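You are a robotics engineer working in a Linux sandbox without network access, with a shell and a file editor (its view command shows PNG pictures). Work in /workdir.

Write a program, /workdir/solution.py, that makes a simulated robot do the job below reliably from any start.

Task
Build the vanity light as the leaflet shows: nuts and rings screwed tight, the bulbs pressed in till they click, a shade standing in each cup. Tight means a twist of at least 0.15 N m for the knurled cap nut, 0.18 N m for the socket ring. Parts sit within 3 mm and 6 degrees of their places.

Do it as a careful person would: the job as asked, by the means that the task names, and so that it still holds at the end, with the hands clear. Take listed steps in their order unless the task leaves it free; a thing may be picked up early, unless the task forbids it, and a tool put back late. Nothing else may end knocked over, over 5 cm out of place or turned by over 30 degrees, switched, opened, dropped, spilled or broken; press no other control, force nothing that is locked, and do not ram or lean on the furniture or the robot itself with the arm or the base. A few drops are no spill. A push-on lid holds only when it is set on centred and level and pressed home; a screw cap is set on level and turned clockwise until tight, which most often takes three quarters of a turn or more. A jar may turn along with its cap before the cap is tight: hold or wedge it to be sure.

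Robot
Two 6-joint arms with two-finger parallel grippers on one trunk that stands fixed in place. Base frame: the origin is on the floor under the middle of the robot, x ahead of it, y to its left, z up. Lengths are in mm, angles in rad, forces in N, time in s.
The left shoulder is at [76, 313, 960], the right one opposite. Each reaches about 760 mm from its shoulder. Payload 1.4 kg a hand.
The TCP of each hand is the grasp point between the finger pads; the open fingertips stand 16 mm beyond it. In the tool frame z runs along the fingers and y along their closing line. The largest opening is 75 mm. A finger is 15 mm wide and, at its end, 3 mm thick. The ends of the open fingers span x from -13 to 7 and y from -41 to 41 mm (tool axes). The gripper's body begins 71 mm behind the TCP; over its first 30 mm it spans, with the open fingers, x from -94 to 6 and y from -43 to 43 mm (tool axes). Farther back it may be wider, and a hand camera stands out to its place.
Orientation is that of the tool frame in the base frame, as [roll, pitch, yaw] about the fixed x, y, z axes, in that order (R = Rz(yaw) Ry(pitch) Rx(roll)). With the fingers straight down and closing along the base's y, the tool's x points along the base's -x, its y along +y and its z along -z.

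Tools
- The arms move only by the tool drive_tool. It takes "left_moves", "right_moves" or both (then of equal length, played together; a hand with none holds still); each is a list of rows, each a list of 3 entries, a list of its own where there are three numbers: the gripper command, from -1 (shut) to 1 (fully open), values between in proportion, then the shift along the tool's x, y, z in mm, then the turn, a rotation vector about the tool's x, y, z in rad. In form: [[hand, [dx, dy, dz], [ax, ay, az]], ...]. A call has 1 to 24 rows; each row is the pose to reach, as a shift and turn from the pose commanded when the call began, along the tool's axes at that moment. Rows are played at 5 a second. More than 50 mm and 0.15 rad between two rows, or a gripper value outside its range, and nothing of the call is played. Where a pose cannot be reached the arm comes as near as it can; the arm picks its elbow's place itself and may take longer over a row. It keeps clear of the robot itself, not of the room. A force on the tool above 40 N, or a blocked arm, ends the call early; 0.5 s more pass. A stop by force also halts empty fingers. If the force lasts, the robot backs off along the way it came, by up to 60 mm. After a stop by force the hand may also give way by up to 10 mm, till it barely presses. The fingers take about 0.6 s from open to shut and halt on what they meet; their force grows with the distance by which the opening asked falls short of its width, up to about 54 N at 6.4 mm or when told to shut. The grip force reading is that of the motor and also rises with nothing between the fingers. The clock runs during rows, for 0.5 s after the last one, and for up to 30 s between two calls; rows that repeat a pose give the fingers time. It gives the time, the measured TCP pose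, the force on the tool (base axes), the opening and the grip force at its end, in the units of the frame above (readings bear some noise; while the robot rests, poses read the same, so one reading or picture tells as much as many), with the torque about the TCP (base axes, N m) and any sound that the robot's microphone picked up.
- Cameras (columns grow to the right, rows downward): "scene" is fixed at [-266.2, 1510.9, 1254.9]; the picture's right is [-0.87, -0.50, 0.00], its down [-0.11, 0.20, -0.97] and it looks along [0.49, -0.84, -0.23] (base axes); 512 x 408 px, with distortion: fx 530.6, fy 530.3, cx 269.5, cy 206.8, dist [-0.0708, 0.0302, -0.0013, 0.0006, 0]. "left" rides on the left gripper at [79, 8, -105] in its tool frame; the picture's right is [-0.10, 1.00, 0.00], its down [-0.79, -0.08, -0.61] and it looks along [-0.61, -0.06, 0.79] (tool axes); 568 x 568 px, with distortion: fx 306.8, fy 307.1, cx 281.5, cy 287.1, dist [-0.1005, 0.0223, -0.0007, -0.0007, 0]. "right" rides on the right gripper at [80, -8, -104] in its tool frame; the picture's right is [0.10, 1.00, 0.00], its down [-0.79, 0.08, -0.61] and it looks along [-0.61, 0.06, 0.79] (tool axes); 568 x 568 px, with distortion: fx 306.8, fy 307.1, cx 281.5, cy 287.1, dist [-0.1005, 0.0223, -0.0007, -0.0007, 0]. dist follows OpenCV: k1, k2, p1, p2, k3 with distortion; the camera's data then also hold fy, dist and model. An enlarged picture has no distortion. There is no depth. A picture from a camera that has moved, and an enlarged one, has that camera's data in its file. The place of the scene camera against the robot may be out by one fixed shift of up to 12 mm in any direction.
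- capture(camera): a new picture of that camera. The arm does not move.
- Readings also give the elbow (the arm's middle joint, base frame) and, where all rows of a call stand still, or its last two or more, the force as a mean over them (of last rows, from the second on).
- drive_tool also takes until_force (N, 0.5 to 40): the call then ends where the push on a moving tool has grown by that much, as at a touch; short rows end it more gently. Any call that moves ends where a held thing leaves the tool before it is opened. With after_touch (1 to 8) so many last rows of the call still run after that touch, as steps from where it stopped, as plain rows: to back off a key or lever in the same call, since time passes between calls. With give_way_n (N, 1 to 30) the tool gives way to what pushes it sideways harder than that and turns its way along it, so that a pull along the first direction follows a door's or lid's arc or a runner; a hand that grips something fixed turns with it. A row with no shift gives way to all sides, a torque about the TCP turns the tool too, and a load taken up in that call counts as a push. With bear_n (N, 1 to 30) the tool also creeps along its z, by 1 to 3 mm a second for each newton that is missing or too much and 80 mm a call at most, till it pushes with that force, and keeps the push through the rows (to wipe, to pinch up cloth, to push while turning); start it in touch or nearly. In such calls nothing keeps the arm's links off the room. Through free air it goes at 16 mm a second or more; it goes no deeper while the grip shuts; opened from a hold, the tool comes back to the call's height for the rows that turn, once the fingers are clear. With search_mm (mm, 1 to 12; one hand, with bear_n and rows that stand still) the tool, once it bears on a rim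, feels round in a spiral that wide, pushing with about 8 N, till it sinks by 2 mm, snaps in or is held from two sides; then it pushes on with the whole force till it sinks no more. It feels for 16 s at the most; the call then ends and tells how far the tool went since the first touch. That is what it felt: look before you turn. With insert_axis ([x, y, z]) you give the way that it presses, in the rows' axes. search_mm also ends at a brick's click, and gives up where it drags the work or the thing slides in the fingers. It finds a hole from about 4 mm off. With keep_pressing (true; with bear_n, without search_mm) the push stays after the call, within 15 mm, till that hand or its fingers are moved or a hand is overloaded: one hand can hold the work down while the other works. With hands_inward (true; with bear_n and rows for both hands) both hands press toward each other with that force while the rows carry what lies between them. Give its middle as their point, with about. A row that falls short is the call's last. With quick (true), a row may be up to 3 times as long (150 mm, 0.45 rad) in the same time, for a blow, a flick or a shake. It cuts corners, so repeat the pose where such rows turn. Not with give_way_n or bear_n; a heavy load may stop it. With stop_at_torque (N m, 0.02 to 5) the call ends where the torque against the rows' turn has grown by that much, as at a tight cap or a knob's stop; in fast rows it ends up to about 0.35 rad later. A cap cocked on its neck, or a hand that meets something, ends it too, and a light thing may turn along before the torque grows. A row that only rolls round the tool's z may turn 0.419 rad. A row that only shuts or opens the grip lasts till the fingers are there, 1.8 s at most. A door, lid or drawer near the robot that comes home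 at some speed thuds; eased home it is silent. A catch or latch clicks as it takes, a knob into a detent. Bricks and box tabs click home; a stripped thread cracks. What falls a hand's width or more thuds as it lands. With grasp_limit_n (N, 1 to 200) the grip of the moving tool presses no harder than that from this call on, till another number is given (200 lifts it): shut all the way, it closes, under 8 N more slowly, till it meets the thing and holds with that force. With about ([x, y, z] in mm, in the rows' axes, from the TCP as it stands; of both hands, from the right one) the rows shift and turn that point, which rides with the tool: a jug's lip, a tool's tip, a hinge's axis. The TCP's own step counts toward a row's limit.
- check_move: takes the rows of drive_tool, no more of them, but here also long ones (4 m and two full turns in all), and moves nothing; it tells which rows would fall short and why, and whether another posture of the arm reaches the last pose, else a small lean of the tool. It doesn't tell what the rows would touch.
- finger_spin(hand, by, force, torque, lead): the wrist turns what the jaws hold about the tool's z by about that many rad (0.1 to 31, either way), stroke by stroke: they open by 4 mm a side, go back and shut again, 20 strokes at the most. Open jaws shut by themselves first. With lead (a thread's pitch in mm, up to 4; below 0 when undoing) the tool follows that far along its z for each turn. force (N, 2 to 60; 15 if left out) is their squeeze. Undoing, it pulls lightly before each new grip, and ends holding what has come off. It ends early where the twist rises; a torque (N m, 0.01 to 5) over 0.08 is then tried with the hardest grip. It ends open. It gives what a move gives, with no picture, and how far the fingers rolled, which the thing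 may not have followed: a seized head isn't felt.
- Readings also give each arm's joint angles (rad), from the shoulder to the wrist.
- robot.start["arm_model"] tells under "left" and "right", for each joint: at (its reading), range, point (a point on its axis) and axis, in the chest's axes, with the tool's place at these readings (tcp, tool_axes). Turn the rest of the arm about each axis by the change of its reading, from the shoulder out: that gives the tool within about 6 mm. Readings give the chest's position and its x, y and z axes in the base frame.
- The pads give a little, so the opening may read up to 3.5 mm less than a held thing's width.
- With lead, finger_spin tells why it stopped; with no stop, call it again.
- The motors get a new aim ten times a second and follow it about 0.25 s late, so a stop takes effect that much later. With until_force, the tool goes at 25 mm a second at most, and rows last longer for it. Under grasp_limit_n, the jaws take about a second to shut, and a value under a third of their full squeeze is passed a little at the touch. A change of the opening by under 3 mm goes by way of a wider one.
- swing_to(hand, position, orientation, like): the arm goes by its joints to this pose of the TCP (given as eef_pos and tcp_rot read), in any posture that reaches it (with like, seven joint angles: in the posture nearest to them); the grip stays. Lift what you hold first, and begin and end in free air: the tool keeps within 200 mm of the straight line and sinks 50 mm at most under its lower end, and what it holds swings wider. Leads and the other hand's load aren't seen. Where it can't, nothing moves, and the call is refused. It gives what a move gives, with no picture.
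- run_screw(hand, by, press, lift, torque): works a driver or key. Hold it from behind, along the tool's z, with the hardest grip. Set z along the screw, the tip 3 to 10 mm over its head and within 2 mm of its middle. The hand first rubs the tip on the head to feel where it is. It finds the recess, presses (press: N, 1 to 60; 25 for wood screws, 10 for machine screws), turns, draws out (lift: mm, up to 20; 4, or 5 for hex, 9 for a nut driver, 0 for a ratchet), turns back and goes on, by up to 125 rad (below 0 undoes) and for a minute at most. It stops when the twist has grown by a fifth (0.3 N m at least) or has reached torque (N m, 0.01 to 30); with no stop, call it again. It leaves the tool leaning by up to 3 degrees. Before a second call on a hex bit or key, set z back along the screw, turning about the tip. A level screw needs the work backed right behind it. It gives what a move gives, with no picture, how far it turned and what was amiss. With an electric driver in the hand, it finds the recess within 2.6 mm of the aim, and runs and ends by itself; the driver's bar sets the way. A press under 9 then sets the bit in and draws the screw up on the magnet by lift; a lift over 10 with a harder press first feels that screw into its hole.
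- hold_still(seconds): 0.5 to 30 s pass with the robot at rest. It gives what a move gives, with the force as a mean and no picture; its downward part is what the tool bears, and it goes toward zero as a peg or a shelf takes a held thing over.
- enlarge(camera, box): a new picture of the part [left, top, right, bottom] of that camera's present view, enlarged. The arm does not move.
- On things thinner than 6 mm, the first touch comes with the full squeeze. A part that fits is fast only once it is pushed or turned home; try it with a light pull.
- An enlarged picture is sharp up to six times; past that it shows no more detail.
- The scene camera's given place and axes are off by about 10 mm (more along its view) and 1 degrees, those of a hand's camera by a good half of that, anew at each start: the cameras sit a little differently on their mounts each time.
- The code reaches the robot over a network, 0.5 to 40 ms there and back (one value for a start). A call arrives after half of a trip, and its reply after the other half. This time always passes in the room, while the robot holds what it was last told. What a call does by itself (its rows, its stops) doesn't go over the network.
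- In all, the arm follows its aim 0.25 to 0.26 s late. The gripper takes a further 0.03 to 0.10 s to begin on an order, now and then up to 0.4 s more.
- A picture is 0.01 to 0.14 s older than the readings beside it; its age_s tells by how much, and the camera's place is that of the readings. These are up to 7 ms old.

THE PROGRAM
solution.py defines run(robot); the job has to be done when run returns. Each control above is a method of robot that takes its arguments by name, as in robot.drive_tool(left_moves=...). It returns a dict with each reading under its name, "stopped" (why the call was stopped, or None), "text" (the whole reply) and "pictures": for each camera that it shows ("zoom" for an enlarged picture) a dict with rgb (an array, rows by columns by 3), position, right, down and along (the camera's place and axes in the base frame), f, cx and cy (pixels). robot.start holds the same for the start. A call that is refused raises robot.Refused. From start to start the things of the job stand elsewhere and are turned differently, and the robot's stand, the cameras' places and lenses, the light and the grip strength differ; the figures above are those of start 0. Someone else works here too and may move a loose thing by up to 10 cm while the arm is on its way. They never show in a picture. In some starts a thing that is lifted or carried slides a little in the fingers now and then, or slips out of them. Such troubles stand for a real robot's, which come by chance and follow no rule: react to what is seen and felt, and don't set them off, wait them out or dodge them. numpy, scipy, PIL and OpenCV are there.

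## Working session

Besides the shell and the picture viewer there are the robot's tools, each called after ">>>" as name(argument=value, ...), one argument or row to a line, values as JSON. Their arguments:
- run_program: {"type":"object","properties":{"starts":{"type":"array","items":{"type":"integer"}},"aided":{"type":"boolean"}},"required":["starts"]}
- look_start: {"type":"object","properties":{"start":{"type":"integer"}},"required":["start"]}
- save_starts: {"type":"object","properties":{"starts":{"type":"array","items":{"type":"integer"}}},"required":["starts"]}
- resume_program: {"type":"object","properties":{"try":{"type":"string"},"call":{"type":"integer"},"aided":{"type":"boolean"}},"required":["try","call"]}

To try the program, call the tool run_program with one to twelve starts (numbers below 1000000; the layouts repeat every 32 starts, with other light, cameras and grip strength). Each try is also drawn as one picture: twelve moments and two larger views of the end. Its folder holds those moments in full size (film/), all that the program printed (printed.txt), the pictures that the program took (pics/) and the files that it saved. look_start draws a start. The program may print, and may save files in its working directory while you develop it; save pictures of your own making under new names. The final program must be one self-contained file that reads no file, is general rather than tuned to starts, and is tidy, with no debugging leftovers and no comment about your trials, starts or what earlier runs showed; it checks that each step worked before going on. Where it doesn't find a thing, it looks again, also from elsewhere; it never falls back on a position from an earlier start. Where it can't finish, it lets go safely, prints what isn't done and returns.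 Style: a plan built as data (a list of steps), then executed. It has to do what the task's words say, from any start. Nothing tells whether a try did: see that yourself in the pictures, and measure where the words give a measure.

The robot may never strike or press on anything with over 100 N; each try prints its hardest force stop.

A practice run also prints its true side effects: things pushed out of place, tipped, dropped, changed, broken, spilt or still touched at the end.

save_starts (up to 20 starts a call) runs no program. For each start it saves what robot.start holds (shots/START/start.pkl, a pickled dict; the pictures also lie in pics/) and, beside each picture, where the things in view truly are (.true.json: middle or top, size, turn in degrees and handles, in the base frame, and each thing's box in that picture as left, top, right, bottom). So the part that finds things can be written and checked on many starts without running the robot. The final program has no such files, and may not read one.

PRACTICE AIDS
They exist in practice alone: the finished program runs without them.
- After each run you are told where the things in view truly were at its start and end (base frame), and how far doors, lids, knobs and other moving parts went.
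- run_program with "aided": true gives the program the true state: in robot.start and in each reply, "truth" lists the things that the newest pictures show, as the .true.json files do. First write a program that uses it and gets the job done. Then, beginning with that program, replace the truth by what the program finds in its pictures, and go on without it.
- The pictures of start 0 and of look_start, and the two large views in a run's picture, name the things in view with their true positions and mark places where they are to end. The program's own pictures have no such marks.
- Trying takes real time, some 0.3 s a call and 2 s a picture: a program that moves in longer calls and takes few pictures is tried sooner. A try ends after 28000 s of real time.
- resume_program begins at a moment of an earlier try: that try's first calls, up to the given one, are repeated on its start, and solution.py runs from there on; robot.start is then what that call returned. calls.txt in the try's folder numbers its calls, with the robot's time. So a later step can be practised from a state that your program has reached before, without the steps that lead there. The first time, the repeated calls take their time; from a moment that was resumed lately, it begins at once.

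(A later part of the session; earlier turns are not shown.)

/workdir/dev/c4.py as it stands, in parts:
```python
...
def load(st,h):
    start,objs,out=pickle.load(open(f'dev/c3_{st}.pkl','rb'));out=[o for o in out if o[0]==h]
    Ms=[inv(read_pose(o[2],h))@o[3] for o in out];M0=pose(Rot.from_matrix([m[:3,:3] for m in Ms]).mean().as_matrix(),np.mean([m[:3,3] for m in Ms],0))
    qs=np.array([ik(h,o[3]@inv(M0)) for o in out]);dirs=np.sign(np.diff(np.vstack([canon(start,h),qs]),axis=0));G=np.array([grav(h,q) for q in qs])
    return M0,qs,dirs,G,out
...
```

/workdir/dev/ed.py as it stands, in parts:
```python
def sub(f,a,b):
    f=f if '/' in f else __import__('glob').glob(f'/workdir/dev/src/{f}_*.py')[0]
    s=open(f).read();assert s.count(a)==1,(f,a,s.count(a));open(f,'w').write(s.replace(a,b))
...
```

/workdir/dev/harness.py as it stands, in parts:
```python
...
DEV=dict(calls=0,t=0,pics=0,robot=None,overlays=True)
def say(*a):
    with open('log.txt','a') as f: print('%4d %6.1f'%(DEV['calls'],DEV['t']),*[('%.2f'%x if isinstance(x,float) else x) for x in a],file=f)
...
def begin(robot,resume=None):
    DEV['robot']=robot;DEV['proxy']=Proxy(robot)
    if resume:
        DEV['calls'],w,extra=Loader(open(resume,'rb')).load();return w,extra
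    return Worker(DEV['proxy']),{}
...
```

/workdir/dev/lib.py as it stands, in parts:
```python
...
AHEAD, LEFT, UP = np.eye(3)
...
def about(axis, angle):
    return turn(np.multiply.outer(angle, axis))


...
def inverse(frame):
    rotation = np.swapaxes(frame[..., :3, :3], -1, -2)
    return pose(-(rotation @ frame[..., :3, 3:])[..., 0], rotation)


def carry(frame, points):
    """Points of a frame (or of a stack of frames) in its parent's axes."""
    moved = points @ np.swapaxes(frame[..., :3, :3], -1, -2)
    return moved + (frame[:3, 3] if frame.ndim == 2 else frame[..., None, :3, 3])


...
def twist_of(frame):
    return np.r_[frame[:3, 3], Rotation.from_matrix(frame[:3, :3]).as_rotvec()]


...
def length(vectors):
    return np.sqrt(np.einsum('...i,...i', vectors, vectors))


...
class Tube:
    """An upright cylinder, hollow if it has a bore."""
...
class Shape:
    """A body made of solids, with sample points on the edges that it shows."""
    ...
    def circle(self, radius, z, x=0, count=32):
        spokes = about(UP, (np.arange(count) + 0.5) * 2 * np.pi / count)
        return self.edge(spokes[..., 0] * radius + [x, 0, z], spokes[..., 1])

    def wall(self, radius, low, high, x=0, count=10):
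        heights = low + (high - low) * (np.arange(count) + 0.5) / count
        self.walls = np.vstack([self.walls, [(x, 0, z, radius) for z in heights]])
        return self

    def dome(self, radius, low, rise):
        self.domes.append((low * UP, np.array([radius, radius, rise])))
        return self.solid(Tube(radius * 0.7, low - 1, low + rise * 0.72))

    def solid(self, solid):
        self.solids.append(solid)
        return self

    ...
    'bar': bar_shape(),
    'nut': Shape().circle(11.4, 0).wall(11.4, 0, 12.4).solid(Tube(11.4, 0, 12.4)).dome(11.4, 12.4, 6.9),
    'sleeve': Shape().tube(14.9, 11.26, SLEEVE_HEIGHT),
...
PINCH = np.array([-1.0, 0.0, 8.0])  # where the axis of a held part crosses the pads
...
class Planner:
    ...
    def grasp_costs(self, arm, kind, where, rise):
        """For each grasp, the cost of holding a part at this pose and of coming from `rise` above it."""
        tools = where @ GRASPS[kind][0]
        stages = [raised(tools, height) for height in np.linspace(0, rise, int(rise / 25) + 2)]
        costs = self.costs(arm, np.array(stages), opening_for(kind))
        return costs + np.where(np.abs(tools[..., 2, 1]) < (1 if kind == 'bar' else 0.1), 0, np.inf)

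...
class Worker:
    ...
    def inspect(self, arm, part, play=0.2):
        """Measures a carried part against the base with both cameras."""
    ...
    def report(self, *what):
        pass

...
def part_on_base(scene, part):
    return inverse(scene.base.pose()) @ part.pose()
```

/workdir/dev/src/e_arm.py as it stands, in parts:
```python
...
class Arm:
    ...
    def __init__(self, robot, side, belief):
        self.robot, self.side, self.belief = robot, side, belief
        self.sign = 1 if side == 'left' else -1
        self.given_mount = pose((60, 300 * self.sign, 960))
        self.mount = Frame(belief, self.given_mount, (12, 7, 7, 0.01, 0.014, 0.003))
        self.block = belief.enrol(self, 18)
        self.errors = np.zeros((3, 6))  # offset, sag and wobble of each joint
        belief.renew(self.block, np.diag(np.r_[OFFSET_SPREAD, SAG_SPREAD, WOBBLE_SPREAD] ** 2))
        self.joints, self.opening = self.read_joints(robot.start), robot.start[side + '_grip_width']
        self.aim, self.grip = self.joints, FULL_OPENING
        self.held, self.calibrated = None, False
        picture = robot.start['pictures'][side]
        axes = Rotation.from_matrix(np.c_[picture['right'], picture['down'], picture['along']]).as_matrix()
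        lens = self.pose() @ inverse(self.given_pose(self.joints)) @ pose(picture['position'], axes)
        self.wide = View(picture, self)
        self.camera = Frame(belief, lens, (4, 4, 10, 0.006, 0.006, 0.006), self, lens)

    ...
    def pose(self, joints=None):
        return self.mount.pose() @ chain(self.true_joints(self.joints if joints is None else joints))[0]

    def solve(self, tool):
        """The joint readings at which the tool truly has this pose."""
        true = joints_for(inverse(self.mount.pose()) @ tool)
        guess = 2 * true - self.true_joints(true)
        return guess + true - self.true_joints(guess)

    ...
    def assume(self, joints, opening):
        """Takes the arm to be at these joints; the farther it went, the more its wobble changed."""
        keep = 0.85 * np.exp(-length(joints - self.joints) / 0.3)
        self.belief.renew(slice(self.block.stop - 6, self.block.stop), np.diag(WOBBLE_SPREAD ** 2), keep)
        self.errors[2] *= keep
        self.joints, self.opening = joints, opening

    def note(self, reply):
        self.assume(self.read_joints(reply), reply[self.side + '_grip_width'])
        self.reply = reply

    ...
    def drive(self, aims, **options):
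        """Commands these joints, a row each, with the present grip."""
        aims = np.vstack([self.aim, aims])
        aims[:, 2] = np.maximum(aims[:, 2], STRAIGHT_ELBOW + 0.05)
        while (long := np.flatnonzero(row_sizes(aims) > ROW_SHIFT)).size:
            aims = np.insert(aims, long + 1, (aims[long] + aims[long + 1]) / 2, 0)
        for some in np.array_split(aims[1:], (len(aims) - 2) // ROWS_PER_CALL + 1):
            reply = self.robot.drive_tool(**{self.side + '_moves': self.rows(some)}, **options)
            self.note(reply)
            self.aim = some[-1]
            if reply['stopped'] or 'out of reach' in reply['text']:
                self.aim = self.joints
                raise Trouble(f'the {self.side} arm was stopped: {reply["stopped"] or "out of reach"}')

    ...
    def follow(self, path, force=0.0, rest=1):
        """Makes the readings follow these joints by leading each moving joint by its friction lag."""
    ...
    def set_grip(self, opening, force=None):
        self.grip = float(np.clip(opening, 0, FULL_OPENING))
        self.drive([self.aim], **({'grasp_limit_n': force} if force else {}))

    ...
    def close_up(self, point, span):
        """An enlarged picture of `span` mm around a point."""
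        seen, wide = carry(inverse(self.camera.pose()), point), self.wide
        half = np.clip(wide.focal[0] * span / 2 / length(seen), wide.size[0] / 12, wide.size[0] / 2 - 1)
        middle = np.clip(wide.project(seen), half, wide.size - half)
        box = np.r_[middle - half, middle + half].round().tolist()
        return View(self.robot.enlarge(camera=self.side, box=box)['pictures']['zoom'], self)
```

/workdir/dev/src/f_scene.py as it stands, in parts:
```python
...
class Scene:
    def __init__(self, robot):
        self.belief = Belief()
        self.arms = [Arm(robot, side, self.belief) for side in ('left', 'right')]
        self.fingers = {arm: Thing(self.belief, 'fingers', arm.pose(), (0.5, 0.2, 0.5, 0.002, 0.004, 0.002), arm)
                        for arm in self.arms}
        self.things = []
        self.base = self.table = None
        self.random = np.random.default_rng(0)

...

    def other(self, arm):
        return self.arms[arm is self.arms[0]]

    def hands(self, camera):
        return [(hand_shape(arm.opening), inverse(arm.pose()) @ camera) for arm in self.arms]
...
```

```bash
cd /workdir/dev; cat harness.py x1.py x2.py ed.py build.py ov.py lg p1.py u.py
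```

```text
# ---------------- development harness ----------------
import pickle,io,os,time,traceback,json
np.set_printoptions(precision=2,suppress=True,linewidth=200,sign=' ')
DEV=dict(calls=0,t=0,pics=0,robot=None,overlays=True)
def say(*a):
    with open('log.txt','a') as f: print('%4d %6.1f'%(DEV['calls'],DEV['t']),*[('%.2f'%x if isinstance(x,float) else x) for x in a],file=f)
def tw(v): return np.r_[v[:3],np.degrees(v[3:])]
class Proxy:
    def __init__(s,r): s.start=r.start;s.Refused=r.Refused
    def __reduce__(s): return (get_proxy,())
    def __getattr__(s,name):
        def call(**k):
            try: r=getattr(DEV['robot'],name)(**k)
            except s.Refused as e: say('REFUSED',name,str(e)[:300]);raise
            finally: DEV['calls']+=1
            DEV['t']=r.get('t',DEV['t']);DEV['last']=r
            if r.get('truth'): DEV['truth']=r['truth']
            extra=[l for l in r.get('text','').split('\n') if l and not l.startswith(('t:','left_','right_','chest','left joints','right joints')) and name not in('capture','enlarge')]
            if extra or r.get('stopped'): say('  TEXT',name,r.get('stopped'),' | '.join(extra)[:400])
            return r
        return call
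def get_proxy(): return DEV['proxy']
def overlay(s,view,things,cam=None):
    cam=view.arm.camera.pose();hands=s.hands(cam);im=view.rgb.copy()
    for t in things:
        o=view.outline(t.shape,inverse(cam)@t.pose(),s.blockers(cam,t.middle(),t.radius,t)+hands)
        for p in o.pixels: cv2.circle(im,tuple(np.int32(p*16)),16,(0,255,0) if t.kind!='base' else (0,120,255),-1,cv2.LINE_AA,4)
    return im
def wrap(cls,name,after=None,before=None):
    if not hasattr(cls,name): return
    f=getattr(cls,name);static=isinstance(cls.__dict__.get(name),staticmethod)
    def g(*a,**k):
        m=before(*a,**k) if before else None
        try: r=f(*a,**k)
        except Trouble as e:
            if not getattr(e,'told',0): say('TROUBLE in',name,e);e.told=1
            raise
        if after: after(r,m,*a,**k)
        return r
    setattr(cls,name,staticmethod(g) if static else g)
def _obs(r,m,s,view,things,*a,**k):
    say('  see',view.arm.side[0],'wide' if view.distortion.any() else 'zoom',' '.join('%s%.2f'%(t.kind[:3],q) for t,q in r.items()))
    if DEV['overlays']:
        os.makedirs('ov',exist_ok=True);cv2.imwrite('ov/%04d.jpg'%DEV['calls'],overlay(s,view,things)[...,::-1],[1,88])
wrap(Scene,'observe',_obs)
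def _fol(r,m,arm,path,*a,**k):
    T=arm.pose();W=arm.pose(np.array(path[-1]))
    say('  mv',arm.side[0],len(path),'at',T[:3,3].round(0),'asked',((path[-1]-m)*1e3).round(0),'err',((arm.joints-path[-1])*1e3).round(0),(T-W)[:3,3].round(1),'lag',((arm.aim-arm.joints)*1e3).round(0),'F',arm.reply[arm.side+'_contact_force'],'w',arm.opening)
wrap(Arm,'follow',_fol,lambda arm,*a,**k:arm.joints.copy())
wrap(Arm,'set_grip',lambda r,m,arm,*a,**k:say('  grip',arm.side[0],a,arm.opening,arm.reply[arm.side+'_finger_force']))
def brief(x):
    if isinstance(x,Arm): return x.side
    if isinstance(x,Thing): return '%s(%d,%d,%d)'%(x.kind,*x.pose()[:3,3])
    if isinstance(x,(int,float,str)): return str(x)[:12]
    if hasattr(x,'kind'): return x.kind
    return ''
for _n in [n for n,f in Worker.__dict__.items() if callable(f) and n[0]!='_' and n not in('report','aim_error','parked','look_at','over','beside_base','travel','inspect','height_of','loose')]:
    wrap(Worker,_n,None,lambda *a,_n=_n,**k:say(_n,' '.join(brief(x) for x in a[1:])))
Worker.report=lambda s,*a:say('  >>',*[tw(x) if isinstance(x,np.ndarray) and x.shape==(6,) else x for x in a])
class Loader(pickle.Unpickler):
    def find_class(s,module,name):
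        if module=='DEVMAIN': return globals()[name]
        return super().find_class(module,name)
import sys,types
_m=sys.modules['DEVMAIN']=types.ModuleType('DEVMAIN')
for _k,_v in list(globals().items()):
    if (isinstance(_v,type) and _v.__module__==Worker.__module__) or _k=='get_proxy': _v.__module__='DEVMAIN';setattr(_m,_k,_v)
class Saver(pickle.Pickler):
    def persistent_id(s,o): return next((k for k,v in SHAPES.items() if v is o),None) if isinstance(o,Shape) else None
Loader.persistent_load=lambda s,k:SHAPES[k]
def checkpoint(w,tag,**extra):
    os.makedirs('cp',exist_ok=True);Saver(open('cp/%d.pkl'%DEV['calls'],'wb')).dump((DEV['calls'],w,extra));say('CHECKPOINT',tag,'cpu %.0f'%time.process_time())
def begin(robot,resume=None):
    DEV['robot']=robot;DEV['proxy']=Proxy(robot)
    if resume:
        DEV['calls'],w,extra=Loader(open(resume,'rb')).load();return w,extra
    return Worker(DEV['proxy']),{}
def guarded(f):
    def run(robot):
        try: f(robot)
        except Exception: say(traceback.format_exc());print(traceback.format_exc()[-600:])
    return run
GOALS=[('bar',(0,),29.1,91.4),('nut',STUDS,37.9,49.5),('sleeve',SOCKETS,37.9,91.4),('cup',SOCKETS,57.6,91.4),('ring',SOCKETS,61.4,91.4),('bulb',SOCKETS,79.1,91.4),('shade',SOCKETS,61.4,133)]
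def choose(w,kind,xs,seat,entry):
    s,P=w.scene,w.planner;parts=[t for t in s.things if t.kind==kind and not t.fitted]
    pk={(a,p):P.grasp_costs(a,kind,p.pose(),HOVER) for a in s.arms for p in parts}
    pl={(a,x):P.grasp_costs(a,kind,s.base.pose()@pose([x,0,seat+(8 if kind=='bar' else 0)]),entry-seat+12) for a in s.arms for x in xs}
    c,p,x=min([(P.match(a,kind,pk[a,p],pl[a,x],pose([x,0,seat])),p,x) for a in s.arms for p in parts for x in xs],key=lambda o:o[0].cost)
    say('choice',kind,c.arm.side,x,c.cost,'tilt',np.degrees(np.arctan2(-c.grasp[2,0],-c.grasp[2,2])),c.grasp[:3,3]);return c,p,x
def fetch(w,kind,xs,seat,entry):
    c,p,x=choose(w,kind,xs,seat,entry);arm=c.arm;mouth=shifted(c.goal,(entry-seat)*UP);B=w.scene.base.pose()
    w.watch(w.scene.other(arm),(B@mouth)[:3,3],[arm.solve(p.pose()@c.grasp),arm.solve(B@mouth@c.grasp)])
    w.pick(arm,p,c.grasp);checkpoint(w,'picked',arm=arm,mouth=mouth,goal=c.goal)
    w.thread_on(arm,p,mouth);checkpoint(w,'entered',arm=arm,mouth=mouth,goal=c.goal)
    return arm,p,c.goal,x
@guarded
def run(robot):
    w,_=begin(robot)
    missing=['nut']*2+['sleeve','cup','ring','bulb','shade']*3
    w.find_everything(missing);say('missing',missing,[brief(t) for t in w.scene.things]);checkpoint(w,'surveyed')
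    arm,p,goal,x=fetch(w,*GOALS[0])
    arm.glide(w.over(arm,goal,-1),6);w.inspect(arm,p);w.report('seated',twist_of(inverse(goal)@part_on_base(w.scene,p)))
    w.let_go(arm,65);p.put(w.scene.base.pose()@goal,on_table(.5),w.scene.base);p.fitted=True;checkpoint(w,'bar')
    arm,p,goal,x=fetch(w,*GOALS[1])
    say(robot.check_move(**{arm.side+'_moves':[[-1,[0,0,-30],[0,0,0]],[-1,[0,0,400],[0,0,0]]]}))
def sub(f,a,b):
    f=f if '/' in f else __import__('glob').glob(f'/workdir/dev/src/{f}_*.py')[0]
    s=open(f).read();assert s.count(a)==1,(f,a,s.count(a));open(f,'w').write(s.replace(a,b))
def between(f,a,b,new):
    f=f if '/' in f else __import__('glob').glob(f'/workdir/dev/src/{f}_*.py')[0]
    s=open(f).read();assert s.count(a)==1,(f,a,s.count(a));i=s.index(a);j=s.index(b,i+len(a)) if b else len(s);open(f,'w').write(s[:i]+new+s[j:])
import sys,glob
src=''.join(open(f).read() for f in sorted(glob.glob('/workdir/dev/src/*.py')))
open('/workdir/dev/lib.py','w').write(src)
if len(sys.argv)>1:
    extra=''.join('\n\n'+open(f).read() for f in sys.argv[1:] if f!='-')
    open('/workdir/solution.py','w').write(src+extra)
import sys,glob,cv2,numpy as np
# usage: ov.py run:call,call ... [cols=N] [size=N]
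ims=[];cols=3;size=400
for a in sys.argv[1:]:
    if a.startswith('cols='): cols=int(a[5:]);continue
    if a.startswith('size='): size=int(a[5:]);continue
    run,calls=a.split(':');d=glob.glob(f'/workdir/runs/{run.split("/")[0].zfill(3)}_start{run.split("/")[1]}')[0]
    for c in calls.split(','):
        f=glob.glob(f'{d}/ov/{int(c):04d}*.jpg')
        if not f: print('no',a,c);continue
        ims.append((cv2.imread(f[0]),run+':'+c))
M=np.zeros((-(-len(ims)//cols)*size,cols*size,3),np.uint8)
for k,(im,t) in enumerate(ims):
    s=size/max(im.shape[:2]);im=cv2.resize(im,None,fx=s,fy=s,interpolation=cv2.INTER_AREA)[:size,:size];cv2.putText(im,t,(4,14),0,.5,(255,0,255),1)
    r,c=divmod(k,cols);M[r*size:r*size+im.shape[0],c*size:c*size+im.shape[1]]=im
cv2.imwrite('/workdir/view/m.png',M)
#!/bin/bash
# usage: lg run start from to [grep -v pattern]
awk -v a=${3:-0} -v b=${4:-99999} '($1+0>=a && $1+0<=b && $1 ~ /^[0-9]+$/) || /Error|Trouble/' /workdir/runs/$(printf %03d $1)_start$2/log.txt | grep -v "None [a-z]* joints allow a turn[^|]*$" | grep -Ev "${5:-XXXX}" | sed 's/\[ */[/g; s/  */ /g; s/\. / /g; s/\.\]/]/g' | cut -c1-${W:-260}
from u import *
import json
def layout(st):
    start=pickle.load(open(f'/workdir/shots/{st}/start.pkl','rb'));seen=[]
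    for f in glob.glob(f'/workdir/shots/{st}/**/*.true.json',recursive=True):
        d=json.load(open(f))
        for t in (d if isinstance(d,list) else d.get('things',d)):
            if not any(t['name']==u['name'] and length(np.subtract(t['centre'],u['centre']))<5 for u in seen): seen.append(t)
    s=Scene(FakeRobot(start));bar=[t for t in seen if t['name']=='cover bar'][0]['centre']
    bx=round((bar[0]+220-40)/50)*50+40;by=round((bar[1]-20)/50)*50+20
    B=pose([bx,by,740]);b=B@pose(rotation=about(UP,-np.pi/2));s.base=s.add('base',b,on_table(1))
    hw=min([205]+[abs(t['centre'][1]-by)-t['size'][0]/2-10 for t in seen if t['centre'][0]+t['size'][0]/2>bx+50])
    s.table=s.add('table',B@pose([-280,0,0]),on_table(1));s.add('left leaflet',B@pose([50,hw,0]),on_table(1));s.add('right leaflet',B@pose([50,-hw,0]),on_table(1));s.add('rack',b@pose([0,-90,0]),on_table(1))
    for t in seen:
        k=NAMES[t['name']];z=t['foot_top_z'][0]
        s.add(k,pose([t['centre'][0],t['centre'][1],z],about(UP,np.radians(t['yaw']))),on_table(1))
    return s,bx,by
GOALS=[('bar',(0,),29.1,91.4),('nut',STUDS,37.9,49.5),('sleeve',SOCKETS,37.9,91.4),('cup',SOCKETS,57.6,91.4),('ring',SOCKETS,61.4,91.4),('bulb',SOCKETS,79.1,91.4),('shade',SOCKETS,61.4,133)]
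def tilt_of(g): return np.degrees(np.arctan2(-g[2,0],-g[2,2]))
if __name__=='__main__':
  for st in map(int,sys.argv[1:]):
    t0=time.time();s,bx,by=layout(st);P=Planner(s);out=[]
    for kind,xs,seat,entry in GOALS:
        parts=[t for t in s.things if t.kind==kind];xs=list(xs)
        while xs and parts:
            pk={(a,p):P.grasp_costs(a,kind,p.pose(),HOVER) for a in s.arms for p in parts}
            pl={(a,x):P.grasp_costs(a,kind,s.base.pose()@pose([x,0,seat+(8 if kind=='bar' else 0)]),entry-seat+12) for a in s.arms for x in xs}
            opts=[(P.match(a,kind,pk[a,p],pl[a,x],s.base.pose()@pose([x,0,seat])),p,x) for a in s.arms for p in parts for x in xs]
            c,p,x=min(opts,key=lambda o:o[0].cost)
            if np.isfinite(c.cost): out.append('%s%s%+d:%.0f/%d'%(kind[:2],c.arm.side[0].upper(),x/55,c.cost,tilt_of(c.grasp)))
            else:
                out.append('%s%+d:VIA[%s|%s]'%(kind[:2],x/55,''.join(a.side[0] for a in s.arms if np.isfinite(pk[a,p]).any()),''.join(a.side[0] for a in s.arms if np.isfinite(pl[a,x]).any())))
            p.put(c.goal,on_table(1));parts.remove(p);xs.remove(x)
    print(st,bx,by,' '.join(out),'%.0fs'%(time.time()-t0),flush=True)
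import os;os.environ['OMP_NUM_THREADS']='1';os.environ['OPENBLAS_NUM_THREADS']='1'
import pickle,sys,time,glob
from lib import *
np.set_printoptions(precision=2,suppress=True,linewidth=190)
NAMES={'cover bar':'bar','stem sleeve':'sleeve','shade cup':'cup','opal shade':'shade','knurled cap nut':'nut','socket ring':'ring','capsule bulb':'bulb'}
class FakeRobot:
    def __init__(s,start): s.start=start
def load_survey(st):
    start,log=pickle.load(open(sorted(glob.glob(f'/workdir/runs/*_start{st}/log.pkl'))[-1],'rb'));s=Scene(FakeRobot(start));views=[];truth=[]
    for side,i,reply,pic,tr,q,aim in log:
        arm=s.arms[side=='right'];arm.note(reply);views.append(View(pic,arm));views[-1].joints=arm.joints;views[-1].opening=arm.opening
        for t in (tr or [])+start['truth']:
            if not any(t['name']==u['name'] and np.hypot(*np.subtract(t['centre'],u['centre'])[:2])<5 for u in truth): truth.append(t)
    for a in s.arms: a.assume(a.read_joints(start),75)
    return s,views,truth,log
def overlay(s,view,things=None,k=1,cam=None,hands=None):
    if cam is None: cam=view.arm.camera.pose();hands=s.hands(cam)
    im=cv2.resize(view.rgb,None,fx=k,fy=k,interpolation=cv2.INTER_CUBIC)
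    for t in things or s.things:
        o=view.outline(t.shape,inverse(cam)@t.pose(),s.blockers(cam,t.middle(),t.radius,t)+hands)
        for p in o.pixels: cv2.circle(im,tuple(np.int32(((p+.5)*k-.5)*16)),14,(0,255,0) if t.kind!='base' else (0,120,255),-1,cv2.LINE_AA,4)
    return im
def sheet(ims,cols,name='m'):
    ims=list(ims);H=max(i.shape[0] for i in ims);W=max(i.shape[1] for i in ims);M=np.zeros((-(-len(ims)//cols)*H,cols*W,3),np.uint8)
    for k,im in enumerate(ims): r,c=divmod(k,cols);M[r*H:r*H+im.shape[0],c*W:c*W+im.shape[1]]=im
    cv2.imwrite(f'/workdir/view/{name}.png',M[...,::-1])
def calibrated(st):
    s,views,truth,log=load_survey(st)
    s.base=s.add('base',pose([560,-40,740],about(UP,-np.pi/2)),on_table(55,.03))
    sv=Survey(s)
    for v in views:
        with posed(v): s.observe(v,[s.base],40000);sv.keep(v)
    return s,sv,truth
import contextlib
@contextlib.contextmanager
def posed(v):
    home=v.arm.joints,v.arm.opening;v.arm.assume(v.joints,v.opening);yield;v.arm.assume(*home)
def true_shift(s):
    b=s.base.pose();t=np.array([round((b[0,3]-40)/50)*50+40.4,round((b[1,3]-20)/50)*50+19.8,740]);return b@inverse(pose(t,about(UP,-np.pi/2)))
```

View /workdir/start0/pics/000_scene.png

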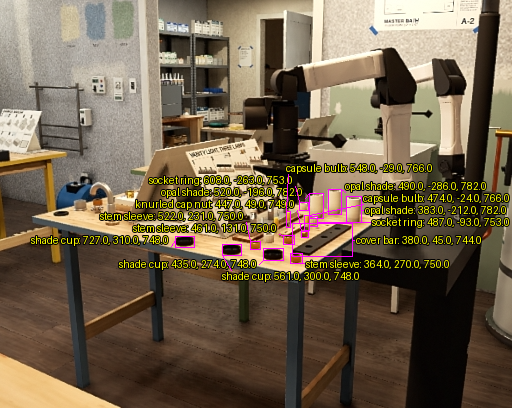

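```bash
cd /workdir; python3 dev/ov.py 11/2:103,104,106,107,117,118 cols=3 size=520; W=200 dev/lg 11 2 92 125
```

```text
 92 151.0 mv r 6 at [549 -112 856] asked [-1 -73 -125 198 0 1] err [-3 5 -20 15 0 4] [1.7 -1 2.6] lag [-2 -32 1 -0 -0 7] F [4.8, 1.4, -0.4] w 72.30
 92 151.0 CHECKPOINT bar cpu 34
 92 151.0 choice nut right 55.00 0.79 tilt 25.78 [-3.36 2.82 19.95]
 92 151.0 watch left 
 93 155.9 mv l 17 at [446 9 899] asked [-1050 294 455 -1592 -350 261] err [-2 6 3 2 1 4] [-1.9 -0 -4.2] lag [-2 15 10 -17 -12 7] F [0.6, 0.1, 2.5] w 75.00
 93 155.9 pick right nut(511,-297,739) 
 95 163.2 mv r 28 at [506 -294 798] asked [-199 -290 751 -594 -881 -1949] err [2 1 5 1 0 -1] [-2.5 0.9 -2 ] lag [-7 20 8 -16 -11 -10] F [0.4, -0.5, 1.7] w 38.80
 96 163.2 see r wide bas0.53 sha0.87 sha0.51 rin0.87 nut0.79 bar0.53
 97 163.2 see r zoom nut0.74
 98 165.7 mv r 5 at [507 -295 759] asked [-6 81 34 -128 -5 1] err [4 2 -1 1 -0 3] [-0.3 1.6 -0.7] lag [-8 19 14 -16 -11 8] F [0.2, 1.1, 2.2] w 38.80
 99 165.7 see r zoom nut0.66
 99 165.7 settle right 
 99 165.7 >> settle [0.45 -1.44 0.85 0.13 -0.13 -0.28]
 100 167.5 grip r (0, 25) 22.20 22.60
 100 167.5 take_over nut(510,-298,739)
 101 169.3 mv r 4 at [508 -295 798] asked [-0 -87 -35 122 0 0] err [2 2 -2 2 0 -1] [-0 1.2 -0.3] lag [-2 -30 -17 12 -1 1] F [0.1, -1.3, -3.6] w 22.20
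 101 169.3 CHECKPOINT picked cpu 36
 101 169.3 thread_on right nut(511,-297,779) 
 102 172.6 mv r 12 at [538 -144 825] asked [269 96 -284 75 238 558] err [-5 2 2 -0 1 4] [0.1 -2.6 -1.3] lag [1 18 -22 14 9 7] F [-6.8, -2.8, -0.7] w 22.20
 103 172.6 see r zoom bas0.58 bar0.52 nut0.28
 104 172.6 see l zoom bas0.52 bar0.59 nut0.52
 105 174.8 mv r 4 at [536 -141 813] asked [2 22 7 -22 9 -8] err [2 -0 5 -3 1 -2] [-1.1 0.8 -1.1] lag [3 20 7 -13 10 -9] F [0.9, -0.2, 2.7] w 22.20
 105 174.8 line_up right nut(540,-139,794) 
 106 174.8 see r zoom bas0.71 bar0.25 nut0.29
 107 174.8 see l zoom bas0.54 bar0.26 nut0.08
 107 174.8 >> aim [2.45 1.46 -0 0.27 -0.61 0.12] 4.57
 108 176.3 mv r 1 at [538 -141 814] asked [1 0 0 -12 1 0] err [-0 -2 -0 5 -1 1] [-0.7 -0.6 0.6] lag [5 -2 -4 -21 12 -1] F [-0.4, -1.0, -0.7] w 22.20
 108 176.3 >> aim [0.98 0.43 -0 0.12 -0.28 0.04] 5.91
 109 177.5 mv r 1 at [538 -142 814] asked [0 0 0 -5 0 0] err [-1 0 0 5 -2 -0] [-0.8 -1.1 -0.4] lag [1 -4 -4 -21 2 0] F [-1.6, -0.2, 0.6] w 22.20
 109 177.5 >> aim [0.77 1.01 -0 0.2 -0.25 0.12] 5.79
 110 178.7 mv r 1 at [540 -140 815] asked [1 0 0 -8 2 0] err [-0 -0 0 -3 -0 0] [0.7 0.2 0.2] lag [5 -4 -4 -13 11 -0] F [1.5, 1.1, -0.3] w 22.20
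 110 178.7 >> aim [-1.31 -0.62 0 -0.1 0.22 0.01] 6.53
 111 179.8 mv r 1 at [539 -141 814] asked [0 0 0 6 0 0] err [-1 0 -0 -1 -2 -0] [0.4 -0.6 0 ] lag [1 -4 -4 14 2 0] F [1.8, -0.2, -0.9] w 22.20
 111 179.8 >> aim [-0.33 0.33 -0 0.06 -0.01 0.1 ] 6.15
 112 181.0 mv r 1 at [539 -141 814] asked [0 0 0 0 1 0] err [-1 -0 0 1 0 0] [-0.2 -0.5 -0.1] lag [1 -4 -4 -3 11 -0] F [-1.1, -0.2, -1.3] w 22.20
 112 181.0 >> aim [-0.02 0.52 -0 0 -0.11 0.09] 6.02
 113 182.1 mv r 1 at [538 -141 814] asked [1 0 0 0 0 0] err [1 -0 0 0 -1 0] [-0 0.1 0 ] lag [4 -4 -4 -1 1 -0] F [-1.8, -0.3, -1.1] w 22.20
 113 182.1 >> aim [0.23 -0.23 -0 0.05 -0.09 -0 ] 6.02
 114 182.1 see r zoom bas0.70 bar0.44 nut0.27
 115 182.1 see l zoom bas0.27 bar0.02 nut0.09
 115 182.1 >> aim [-0.02 0.48 -0 0.14 -0.04 0.03] 5.61
 115 182.1 sink right 11.607792409
 116 183.8 mv r 3 at [536 -142 803] asked [0 24 0 0 0 0] err [-0 -1 0 -4 -1 -1] [1 0.1 0.5] lag [0 20 -4 3 1 1] F [-3.8, -1.4, 1.3] w 22.20
 117 183.8 see r zoom bas0.61 bar0.12 nut0.48
 118 183.8 see l zoom bas0.19 bar0.04 nut0.01
 118 183.8 >> entered [-0.73 0.61 -5.47 0.76 0.35 -0.21]
 118 183.8 CHECKPOINT entered cpu 37
 118 183.8 {'stopped': None, 'text': 'right hand would fall short: row 2 (row 2: the arm is stretched; short by 198.0 mm and 0.0 rad; no clear posture reaches the last pose from here)', 'right hand wo
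```

View /workdir/view/m.png

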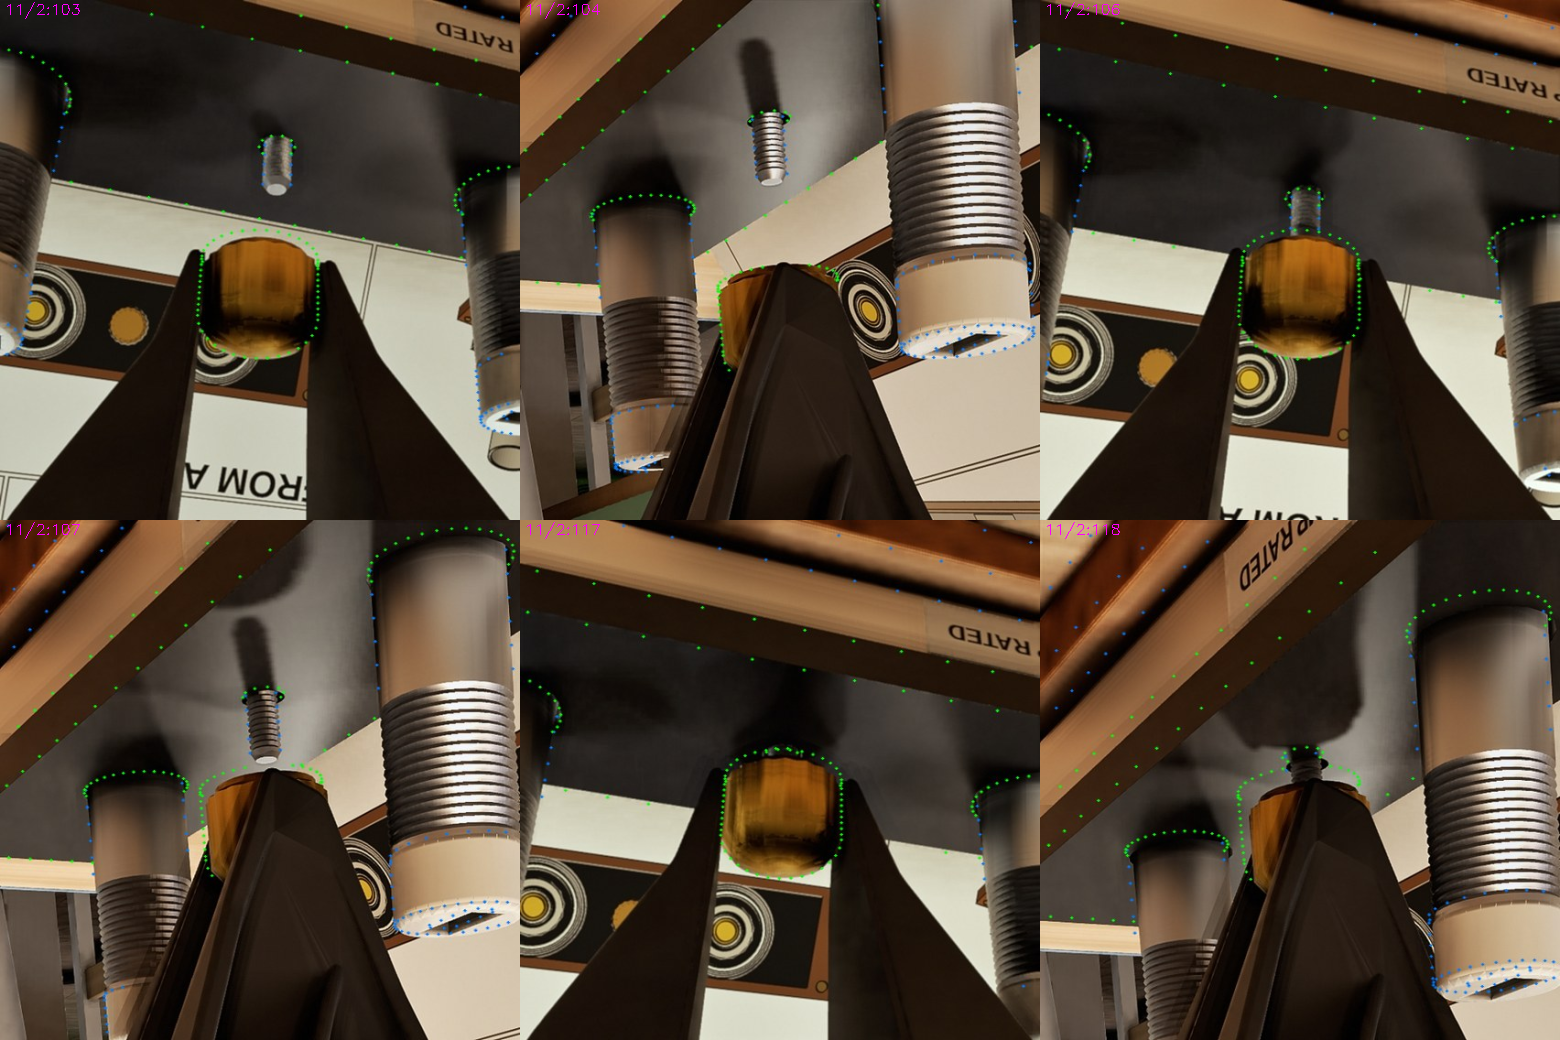

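```bash
cd /workdir/runs/011_start2; ls pics | tail -24 | tr '\n' ' '; echo; for f in $(ls pics/*.json | grep -v true | tail -8); do python3 -c "
import json,sys;d=json.load(open('$f'));print('$f',{k:(v if not isinstance(v,list) else [round(x,3) for x in v]) for k,v in d.items() if k in('position','along','f','age_s')})"; done; tail -25 calls.txt | cut -c1-100
```

```text
109_zoom.json 109_zoom.png 116_right.json 116_right.png 117_zoom.json 117_zoom.png 120_zoom.json 120_zoom.png 124_zoom.json 124_zoom.png 125_zoom.json 125_zoom.png 128_zoom.json 128_zoom.png 129_zoom.json 129_zoom.png 136_zoom.json 136_zoom.png 137_zoom.json 137_zoom.png 139_zoom.json 139_zoom.png 140_zoom.json 140_zoom.png 
pics/124_zoom.json {'position': [432.3, -168.9, 881.1], 'along': [0.859, 0.244, -0.45], 'f': 873.0, 'age_s': 0.037}
pics/125_zoom.json {'position': [389.9, 131.2, 880.5], 'along': [0.458, -0.885, 0.088], 'f': 1705.3, 'age_s': 0.026}
pics/128_zoom.json {'position': [430.9, -165.6, 870.1], 'along': [0.854, 0.247, -0.457], 'f': 877.8, 'age_s': 0.027}
pics/129_zoom.json {'position': [389.7, 131.3, 880.3], 'along': [0.458, -0.885, 0.087], 'f': 1709.8, 'age_s': 0.05}
pics/136_zoom.json {'position': [432.9, -165.2, 869.9], 'along': [0.86, 0.249, -0.446], 'f': 877.8, 'age_s': 0.038}
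pics/137_zoom.json {'position': [389.3, 131.3, 879.4], 'along': [0.458, -0.885, 0.086], 'f': 1709.8, 'age_s': 0.05}
pics/139_zoom.json {'position': [431.8, -165.7, 861.3], 'along': [0.852, 0.245, -0.463], 'f': 877.8, 'age_s': 0.028}
pics/140_zoom.json {'position': [389.2, 131.4, 879.3], 'along': [0.458, -0.885, 0.086], 'f': 1694.6, 'age_s': 0.027}
95 163.2 s drive_tool
96 163.2 s capture
97 163.7 s enlarge
98 165.7 s drive_tool
99 165.7 s enlarge
100 167.5 s drive_tool
101 169.3 s drive_tool
102 172.6 s drive_tool
103 172.6 s enlarge
104 172.8 s enlarge
105 174.8 s drive_tool
106 174.8 s enlarge
107 175.0 s enlarge
108 176.3 s drive_tool
109 177.5 s drive_tool
110 178.7 s drive_tool
111 179.8 s drive_tool
112 181.0 s drive_tool
113 182.1 s drive_tool
114 182.2 s enlarge
115 182.3 s enlarge
116 183.8 s drive_tool
117 183.9 s enlarge
118 184.1 s enlarge
119 184.3 s check_move
```

```bash
cd /workdir/runs/011_start2; python3 -c "
import cv2,numpy as np
fs=['117','120','124','125','129','140']
ims=[cv2.imread(f'pics/{f}_zoom.png') for f in fs]
print([i.shape for i in ims])
def crop(i,c,h): return cv2.resize(i[c[1]-h:c[1]+h,c[0]-h:c[0]+h],(500,500),interpolation=cv2.INTER_CUBIC)
n=ims[0].shape[0]
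out=[crop(ims[0],(n//2,n//2),n//4),crop(ims[1],(n//2,n//2),n//4)]+[crop(i,(n//2,int(n*.56)),n//5) for i in ims[2:]]
out=[((o/255.)**.65*255).astype(np.uint8)[::-1,::-1] for o in out]
cv2.imwrite('/workdir/view/m.png',np.vstack([np.hstack(out[:3]),np.hstack(out[3:])]))"
```

```text
[(568, 568, 3), (568, 568, 3), (568, 568, 3), (568, 568, 3), (568, 568, 3), (568, 568, 3)]
```

View /workdir/view/m.png

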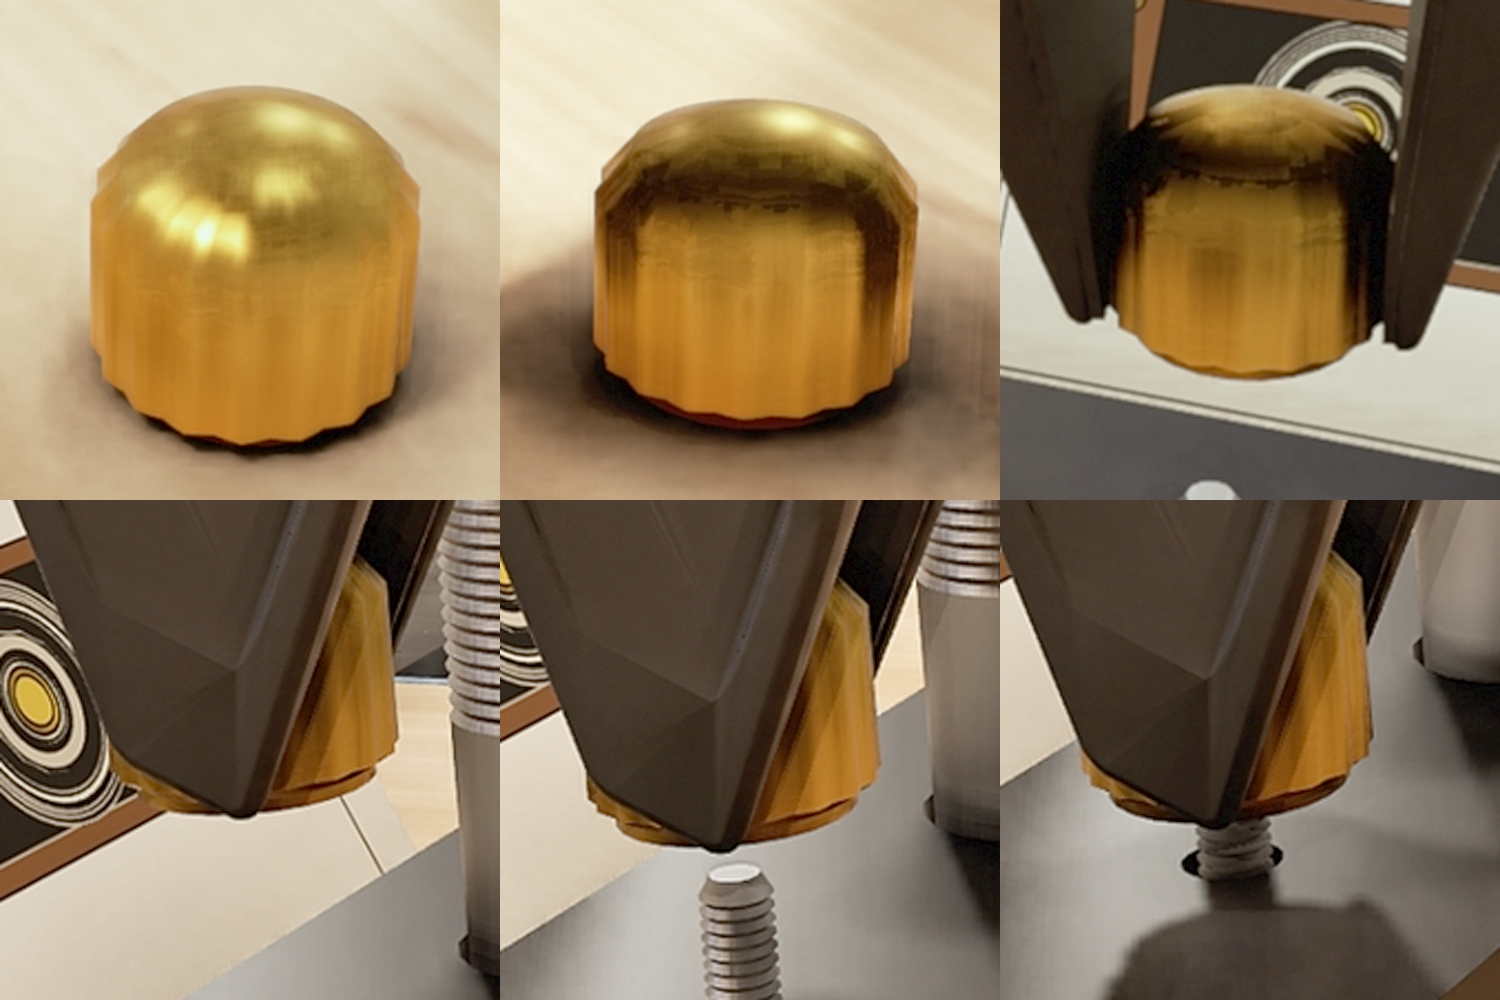

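```bash
cd /workdir/dev; python3 - <<'E'
from ed import *
sub('b',"""'nut': Shape().circle(11.4, 0).wall(11.4, 0, 12.4).solid(Tube(11.4, 0, 12.4)).dome(11.4, 12.4, 6.9),""",
"""'nut': Shape().circle(9.9, 0).circle(11.15, 1.5).wall(11.3, 1.5, 14.1).solid(Tube(11.3, 1.5, 14.1)).dome(10.7, 14.1, 5.2),""")
sub('e',"""        keep = 0.85 * np.exp(-length(joints - self.joints) / 0.3)
""","""        moved = length(joints - self.joints)
        keep = np.exp(-moved / 0.3 - min(40 * moved, 0.16))
""")
sub('e',"""            self.note(reply)
            self.aim = some[-1]""","""            self.note(reply)
            self.partner.note(reply)
            self.aim = some[-1]""")
sub('e',"self.held, self.calibrated = None, False","self.held, self.partner, self.calibrated = None, None, False")
sub('f',"""        self.fingers = {""","""        self.arms[1].partner, self.arms[0].partner = self.arms
        self.fingers = {""")
sub('f',"""    def other(self, arm):
        return self.arms[arm is self.arms[0]]

""","")
import re,glob
for f in glob.glob('src/*.py')+['x1.py']:
    s=open(f).read();s=re.sub(r'(?:self|w)(?:\.scene)?\.other\((\w+)\)',r'\1.partner',s);open(f,'w').write(s)
E
grep -n "partner" src/*.py x1.py | cut -c1-150
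cat > x3.py <<'E'
def truth_of(name,near):
    ts=[t for t in DEV.get('truth',[]) if name in t['name']]
    if not ts: return None
    t=min(ts,key=lambda t:length(np.subtract(t['centre'],near)));return {k:v for k,v in t.items() if k not in('name','box','size')}
def state(w,arm,axis,tag):
    T=inverse(axis)@arm.pose()@pose(PINCH);r=arm.reply
    say(tag,'pinch',T[:3,3].round(1),'head %.1f'%np.degrees(np.arctan2(-T[0,1],T[1,1])),'lag',((arm.aim-arm.joints)*1e3).round(0),'F',r[arm.side+'_contact_force'],'T',r[arm.side+'_wrist_torque'],'w',arm.opening)
@guarded
def run(robot):
    w,e=begin(robot,'/workdir/runs/011_start2/cp/118.pkl');arm=e['arm'];s=w.scene
    s.arms[1].partner,s.arms[0].partner=s.arms
    part=arm.held;axis=s.base.pose()@e['goal'];axis=pose(axis[:3,3],s.base.pose()[:3,:3]@about(UP,np.pi/2))
    state(w,arm,axis,'start')
    for d in (3,3,3):
        arm.drive([arm.aim+np.array([0,d/450,0,0,0,0])]*3);state(w,arm,axis,'press')
    r=robot.capture(camera=arm.partner.side);DEV['calls']+=1;say(list(r.keys()));DEV['truth']=r['truth'];say(truth_of('nut',axis[:3,3]))
    w.inspect(arm,part,2);w.report('on',twist_of(inverse(e['goal'])@part_on_base(s,part)))
    c=w.planner.grasp_costs(arm,'nut',axis,10)
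    for row,tilt in zip(c,np.arange(-0.9, 1.25, 0.15)): say('%5.2f'%tilt,''.join('.' if not np.isfinite(x) else str(min(int(x),9)) for x in np.roll(row,18)))
    G=inverse(axis)@arm.pose();G=pose(-carry(G,PINCH)*[1,1,0])@G
    h0=np.arctan2(-G[0,1],G[1,1]);G=pose(rotation=about(UP,-h0))@G
    def tool(h,dz=0): return axis@pose(dz*UP,about(UP,h))@G
    h=h0
    for k in range(5):
        for h1 in np.arange(h-.3,-.5,-.3):
            arm.follow(arm.solve(np.array([tool(x,-1) for x in np.linspace(h,h1,4)[1:]])),force=-3*UP);h=h1;state(w,arm,axis,'turn')
        arm.set_grip(33);state(w,arm,axis,'open')
        arm.partner.close_up(axis[:3,3],70);say(truth_of('nut',axis[:3,3]))
        arm.follow(arm.solve(np.array([tool(x) for x in np.linspace(h,.8,10)[1:]])));h=.8;state(w,arm,axis,'back')
        arm.set_grip(0,20);state(w,arm,axis,'shut')
E
python3 build.py harness.py x3.py
```

```text
src/e_arm.py:49:        self.held, self.partner, self.calibrated = None, None, False
src/e_arm.py:149:            self.partner.note(reply)
src/f_scene.py:17:        self.arms[1].partner, self.arms[0].partner = self.arms
src/f_scene.py:80:        other_centres, other_radii = arm.partner.bulk(arm.partner.joints)
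src/i_skills.py:46:            self.park(arm.partner)
src/i_skills.py:104:        busy = watcher.partner
src/i_skills.py:119:        for eye in (arm, arm.partner):
x1.py:10:    w.watch(arm.partner,(B@mouth)[:3,3],[arm.solve(p.pose()@c.grasp),arm.solve(B@mouth@c.grasp)])
```

>>> resume_program(
  try="011_start2",
  call=118,
  aided=true,
)

```text
start 2: the program ran to its end; ended at 224 s after 33 calls; force stops 1, the hardest at 40 N; side effects: light cover is still touched; picture: runs/012_start2/film.png
truly, at the start (base frame, mm): cover bar middle [311.0, -72.0, 744.0], turned -90.0 degrees; stem sleeve middle [464.0, 122.0, 750.0], turned -61.0 degrees; shade cup middle [336.0, 181.0, 748.0], turned -73.0 degrees; opal shade middle [354.0, -361.0, 782.0], turned 110.0 degrees; stem sleeve middle [423.0, 180.0, 750.0], turned 51.0 degrees; shade cup middle [490.0, 229.0, 748.0], turned 176.0 degrees; opal shade middle [405.0, -282.0, 782.0], turned 171.0 degrees; stem sleeve middle [397.0, -34.0, 750.0], turned -32.0 degrees; shade cup middle [557.0, 145.0, 748.0], turned -96.0 degrees; opal shade middle [692.0, -353.0, 782.0], turned 151.0 degrees; knurled cap nut middle [379.0, 59.0, 749.0], turned 126.0 degrees; knurled cap nut middle [510.0, -293.0, 749.0], turned 124.0 degrees; socket ring middle [455.0, -187.0, 753.0], turned 102.0 degrees; capsule bulb middle [344.0, -298.0, 766.0], turned -115.0 degrees; socket ring middle [390.0, -199.0, 753.0], turned -172.0 degrees; capsule bulb middle [297.0, -300.0, 766.0], turned -137.0 degrees
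truly, at the end (base frame, mm): cover bar middle [540.0, -80.0, 774.0], turned -90.0 degrees; stem sleeve middle [464.0, 122.0, 750.0], turned -61.0 degrees; shade cup middle [336.0, 181.0, 748.0], turned -73.0 degrees; opal shade middle [354.0, -361.0, 782.0], turned 110.0 degrees; stem sleeve middle [423.0, 180.0, 750.0], turned 51.0 degrees; shade cup middle [490.0, 229.0, 748.0], turned 176.0 degrees; opal shade middle [405.0, -282.0, 782.0], turned 171.0 degrees; stem sleeve middle [397.0, -34.0, 750.0], turned -32.0 degrees; shade cup middle [557.0, 145.0, 748.0], turned -96.0 degrees; opal shade middle [692.0, -353.0, 782.0], turned 151.0 degrees; knurled cap nut middle [379.0, 59.0, 749.0], turned 126.0 degrees; knurled cap nut middle [540.0, -135.0, 794.0], turned -63.0 degrees; socket ring middle [455.0, -187.0, 753.0], turned 102.0 degrees; capsule bulb middle [344.0, -298.0, 766.0], turned -115.0 degrees; socket ring middle [390.0, -199.0, 753.0], turned -172.0 degrees; capsule bulb middle [297.0, -300.0, 766.0], turned -137.0 degrees
lution.py", line 1527, in g
    try: r=f(*a,**k)
           ~^^^^^^^^
  File "solution.py", line 848, in set_grip
    self.drive([self.aim], **({'grasp_limit_n': force} if force else {}))
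    ~~~~~~~~~~^^^^^^^^^^^^^^^^^^^^^^^^^^^^^^^^^^^^^^^^^^^^^^^^^^^^^^^^^^^
  File "solution.py", line 819, in drive
    raise Trouble(f'the {self.side} arm was stopped: {reply["stopped"] or "out of reach"}')
DEVMAIN.Trouble: the right arm was stopped: stopped in row 1 (right hand): the force on the tool passed its limit at 40 N (the readings are from after the stop); the commanded pose is now the measured one
```

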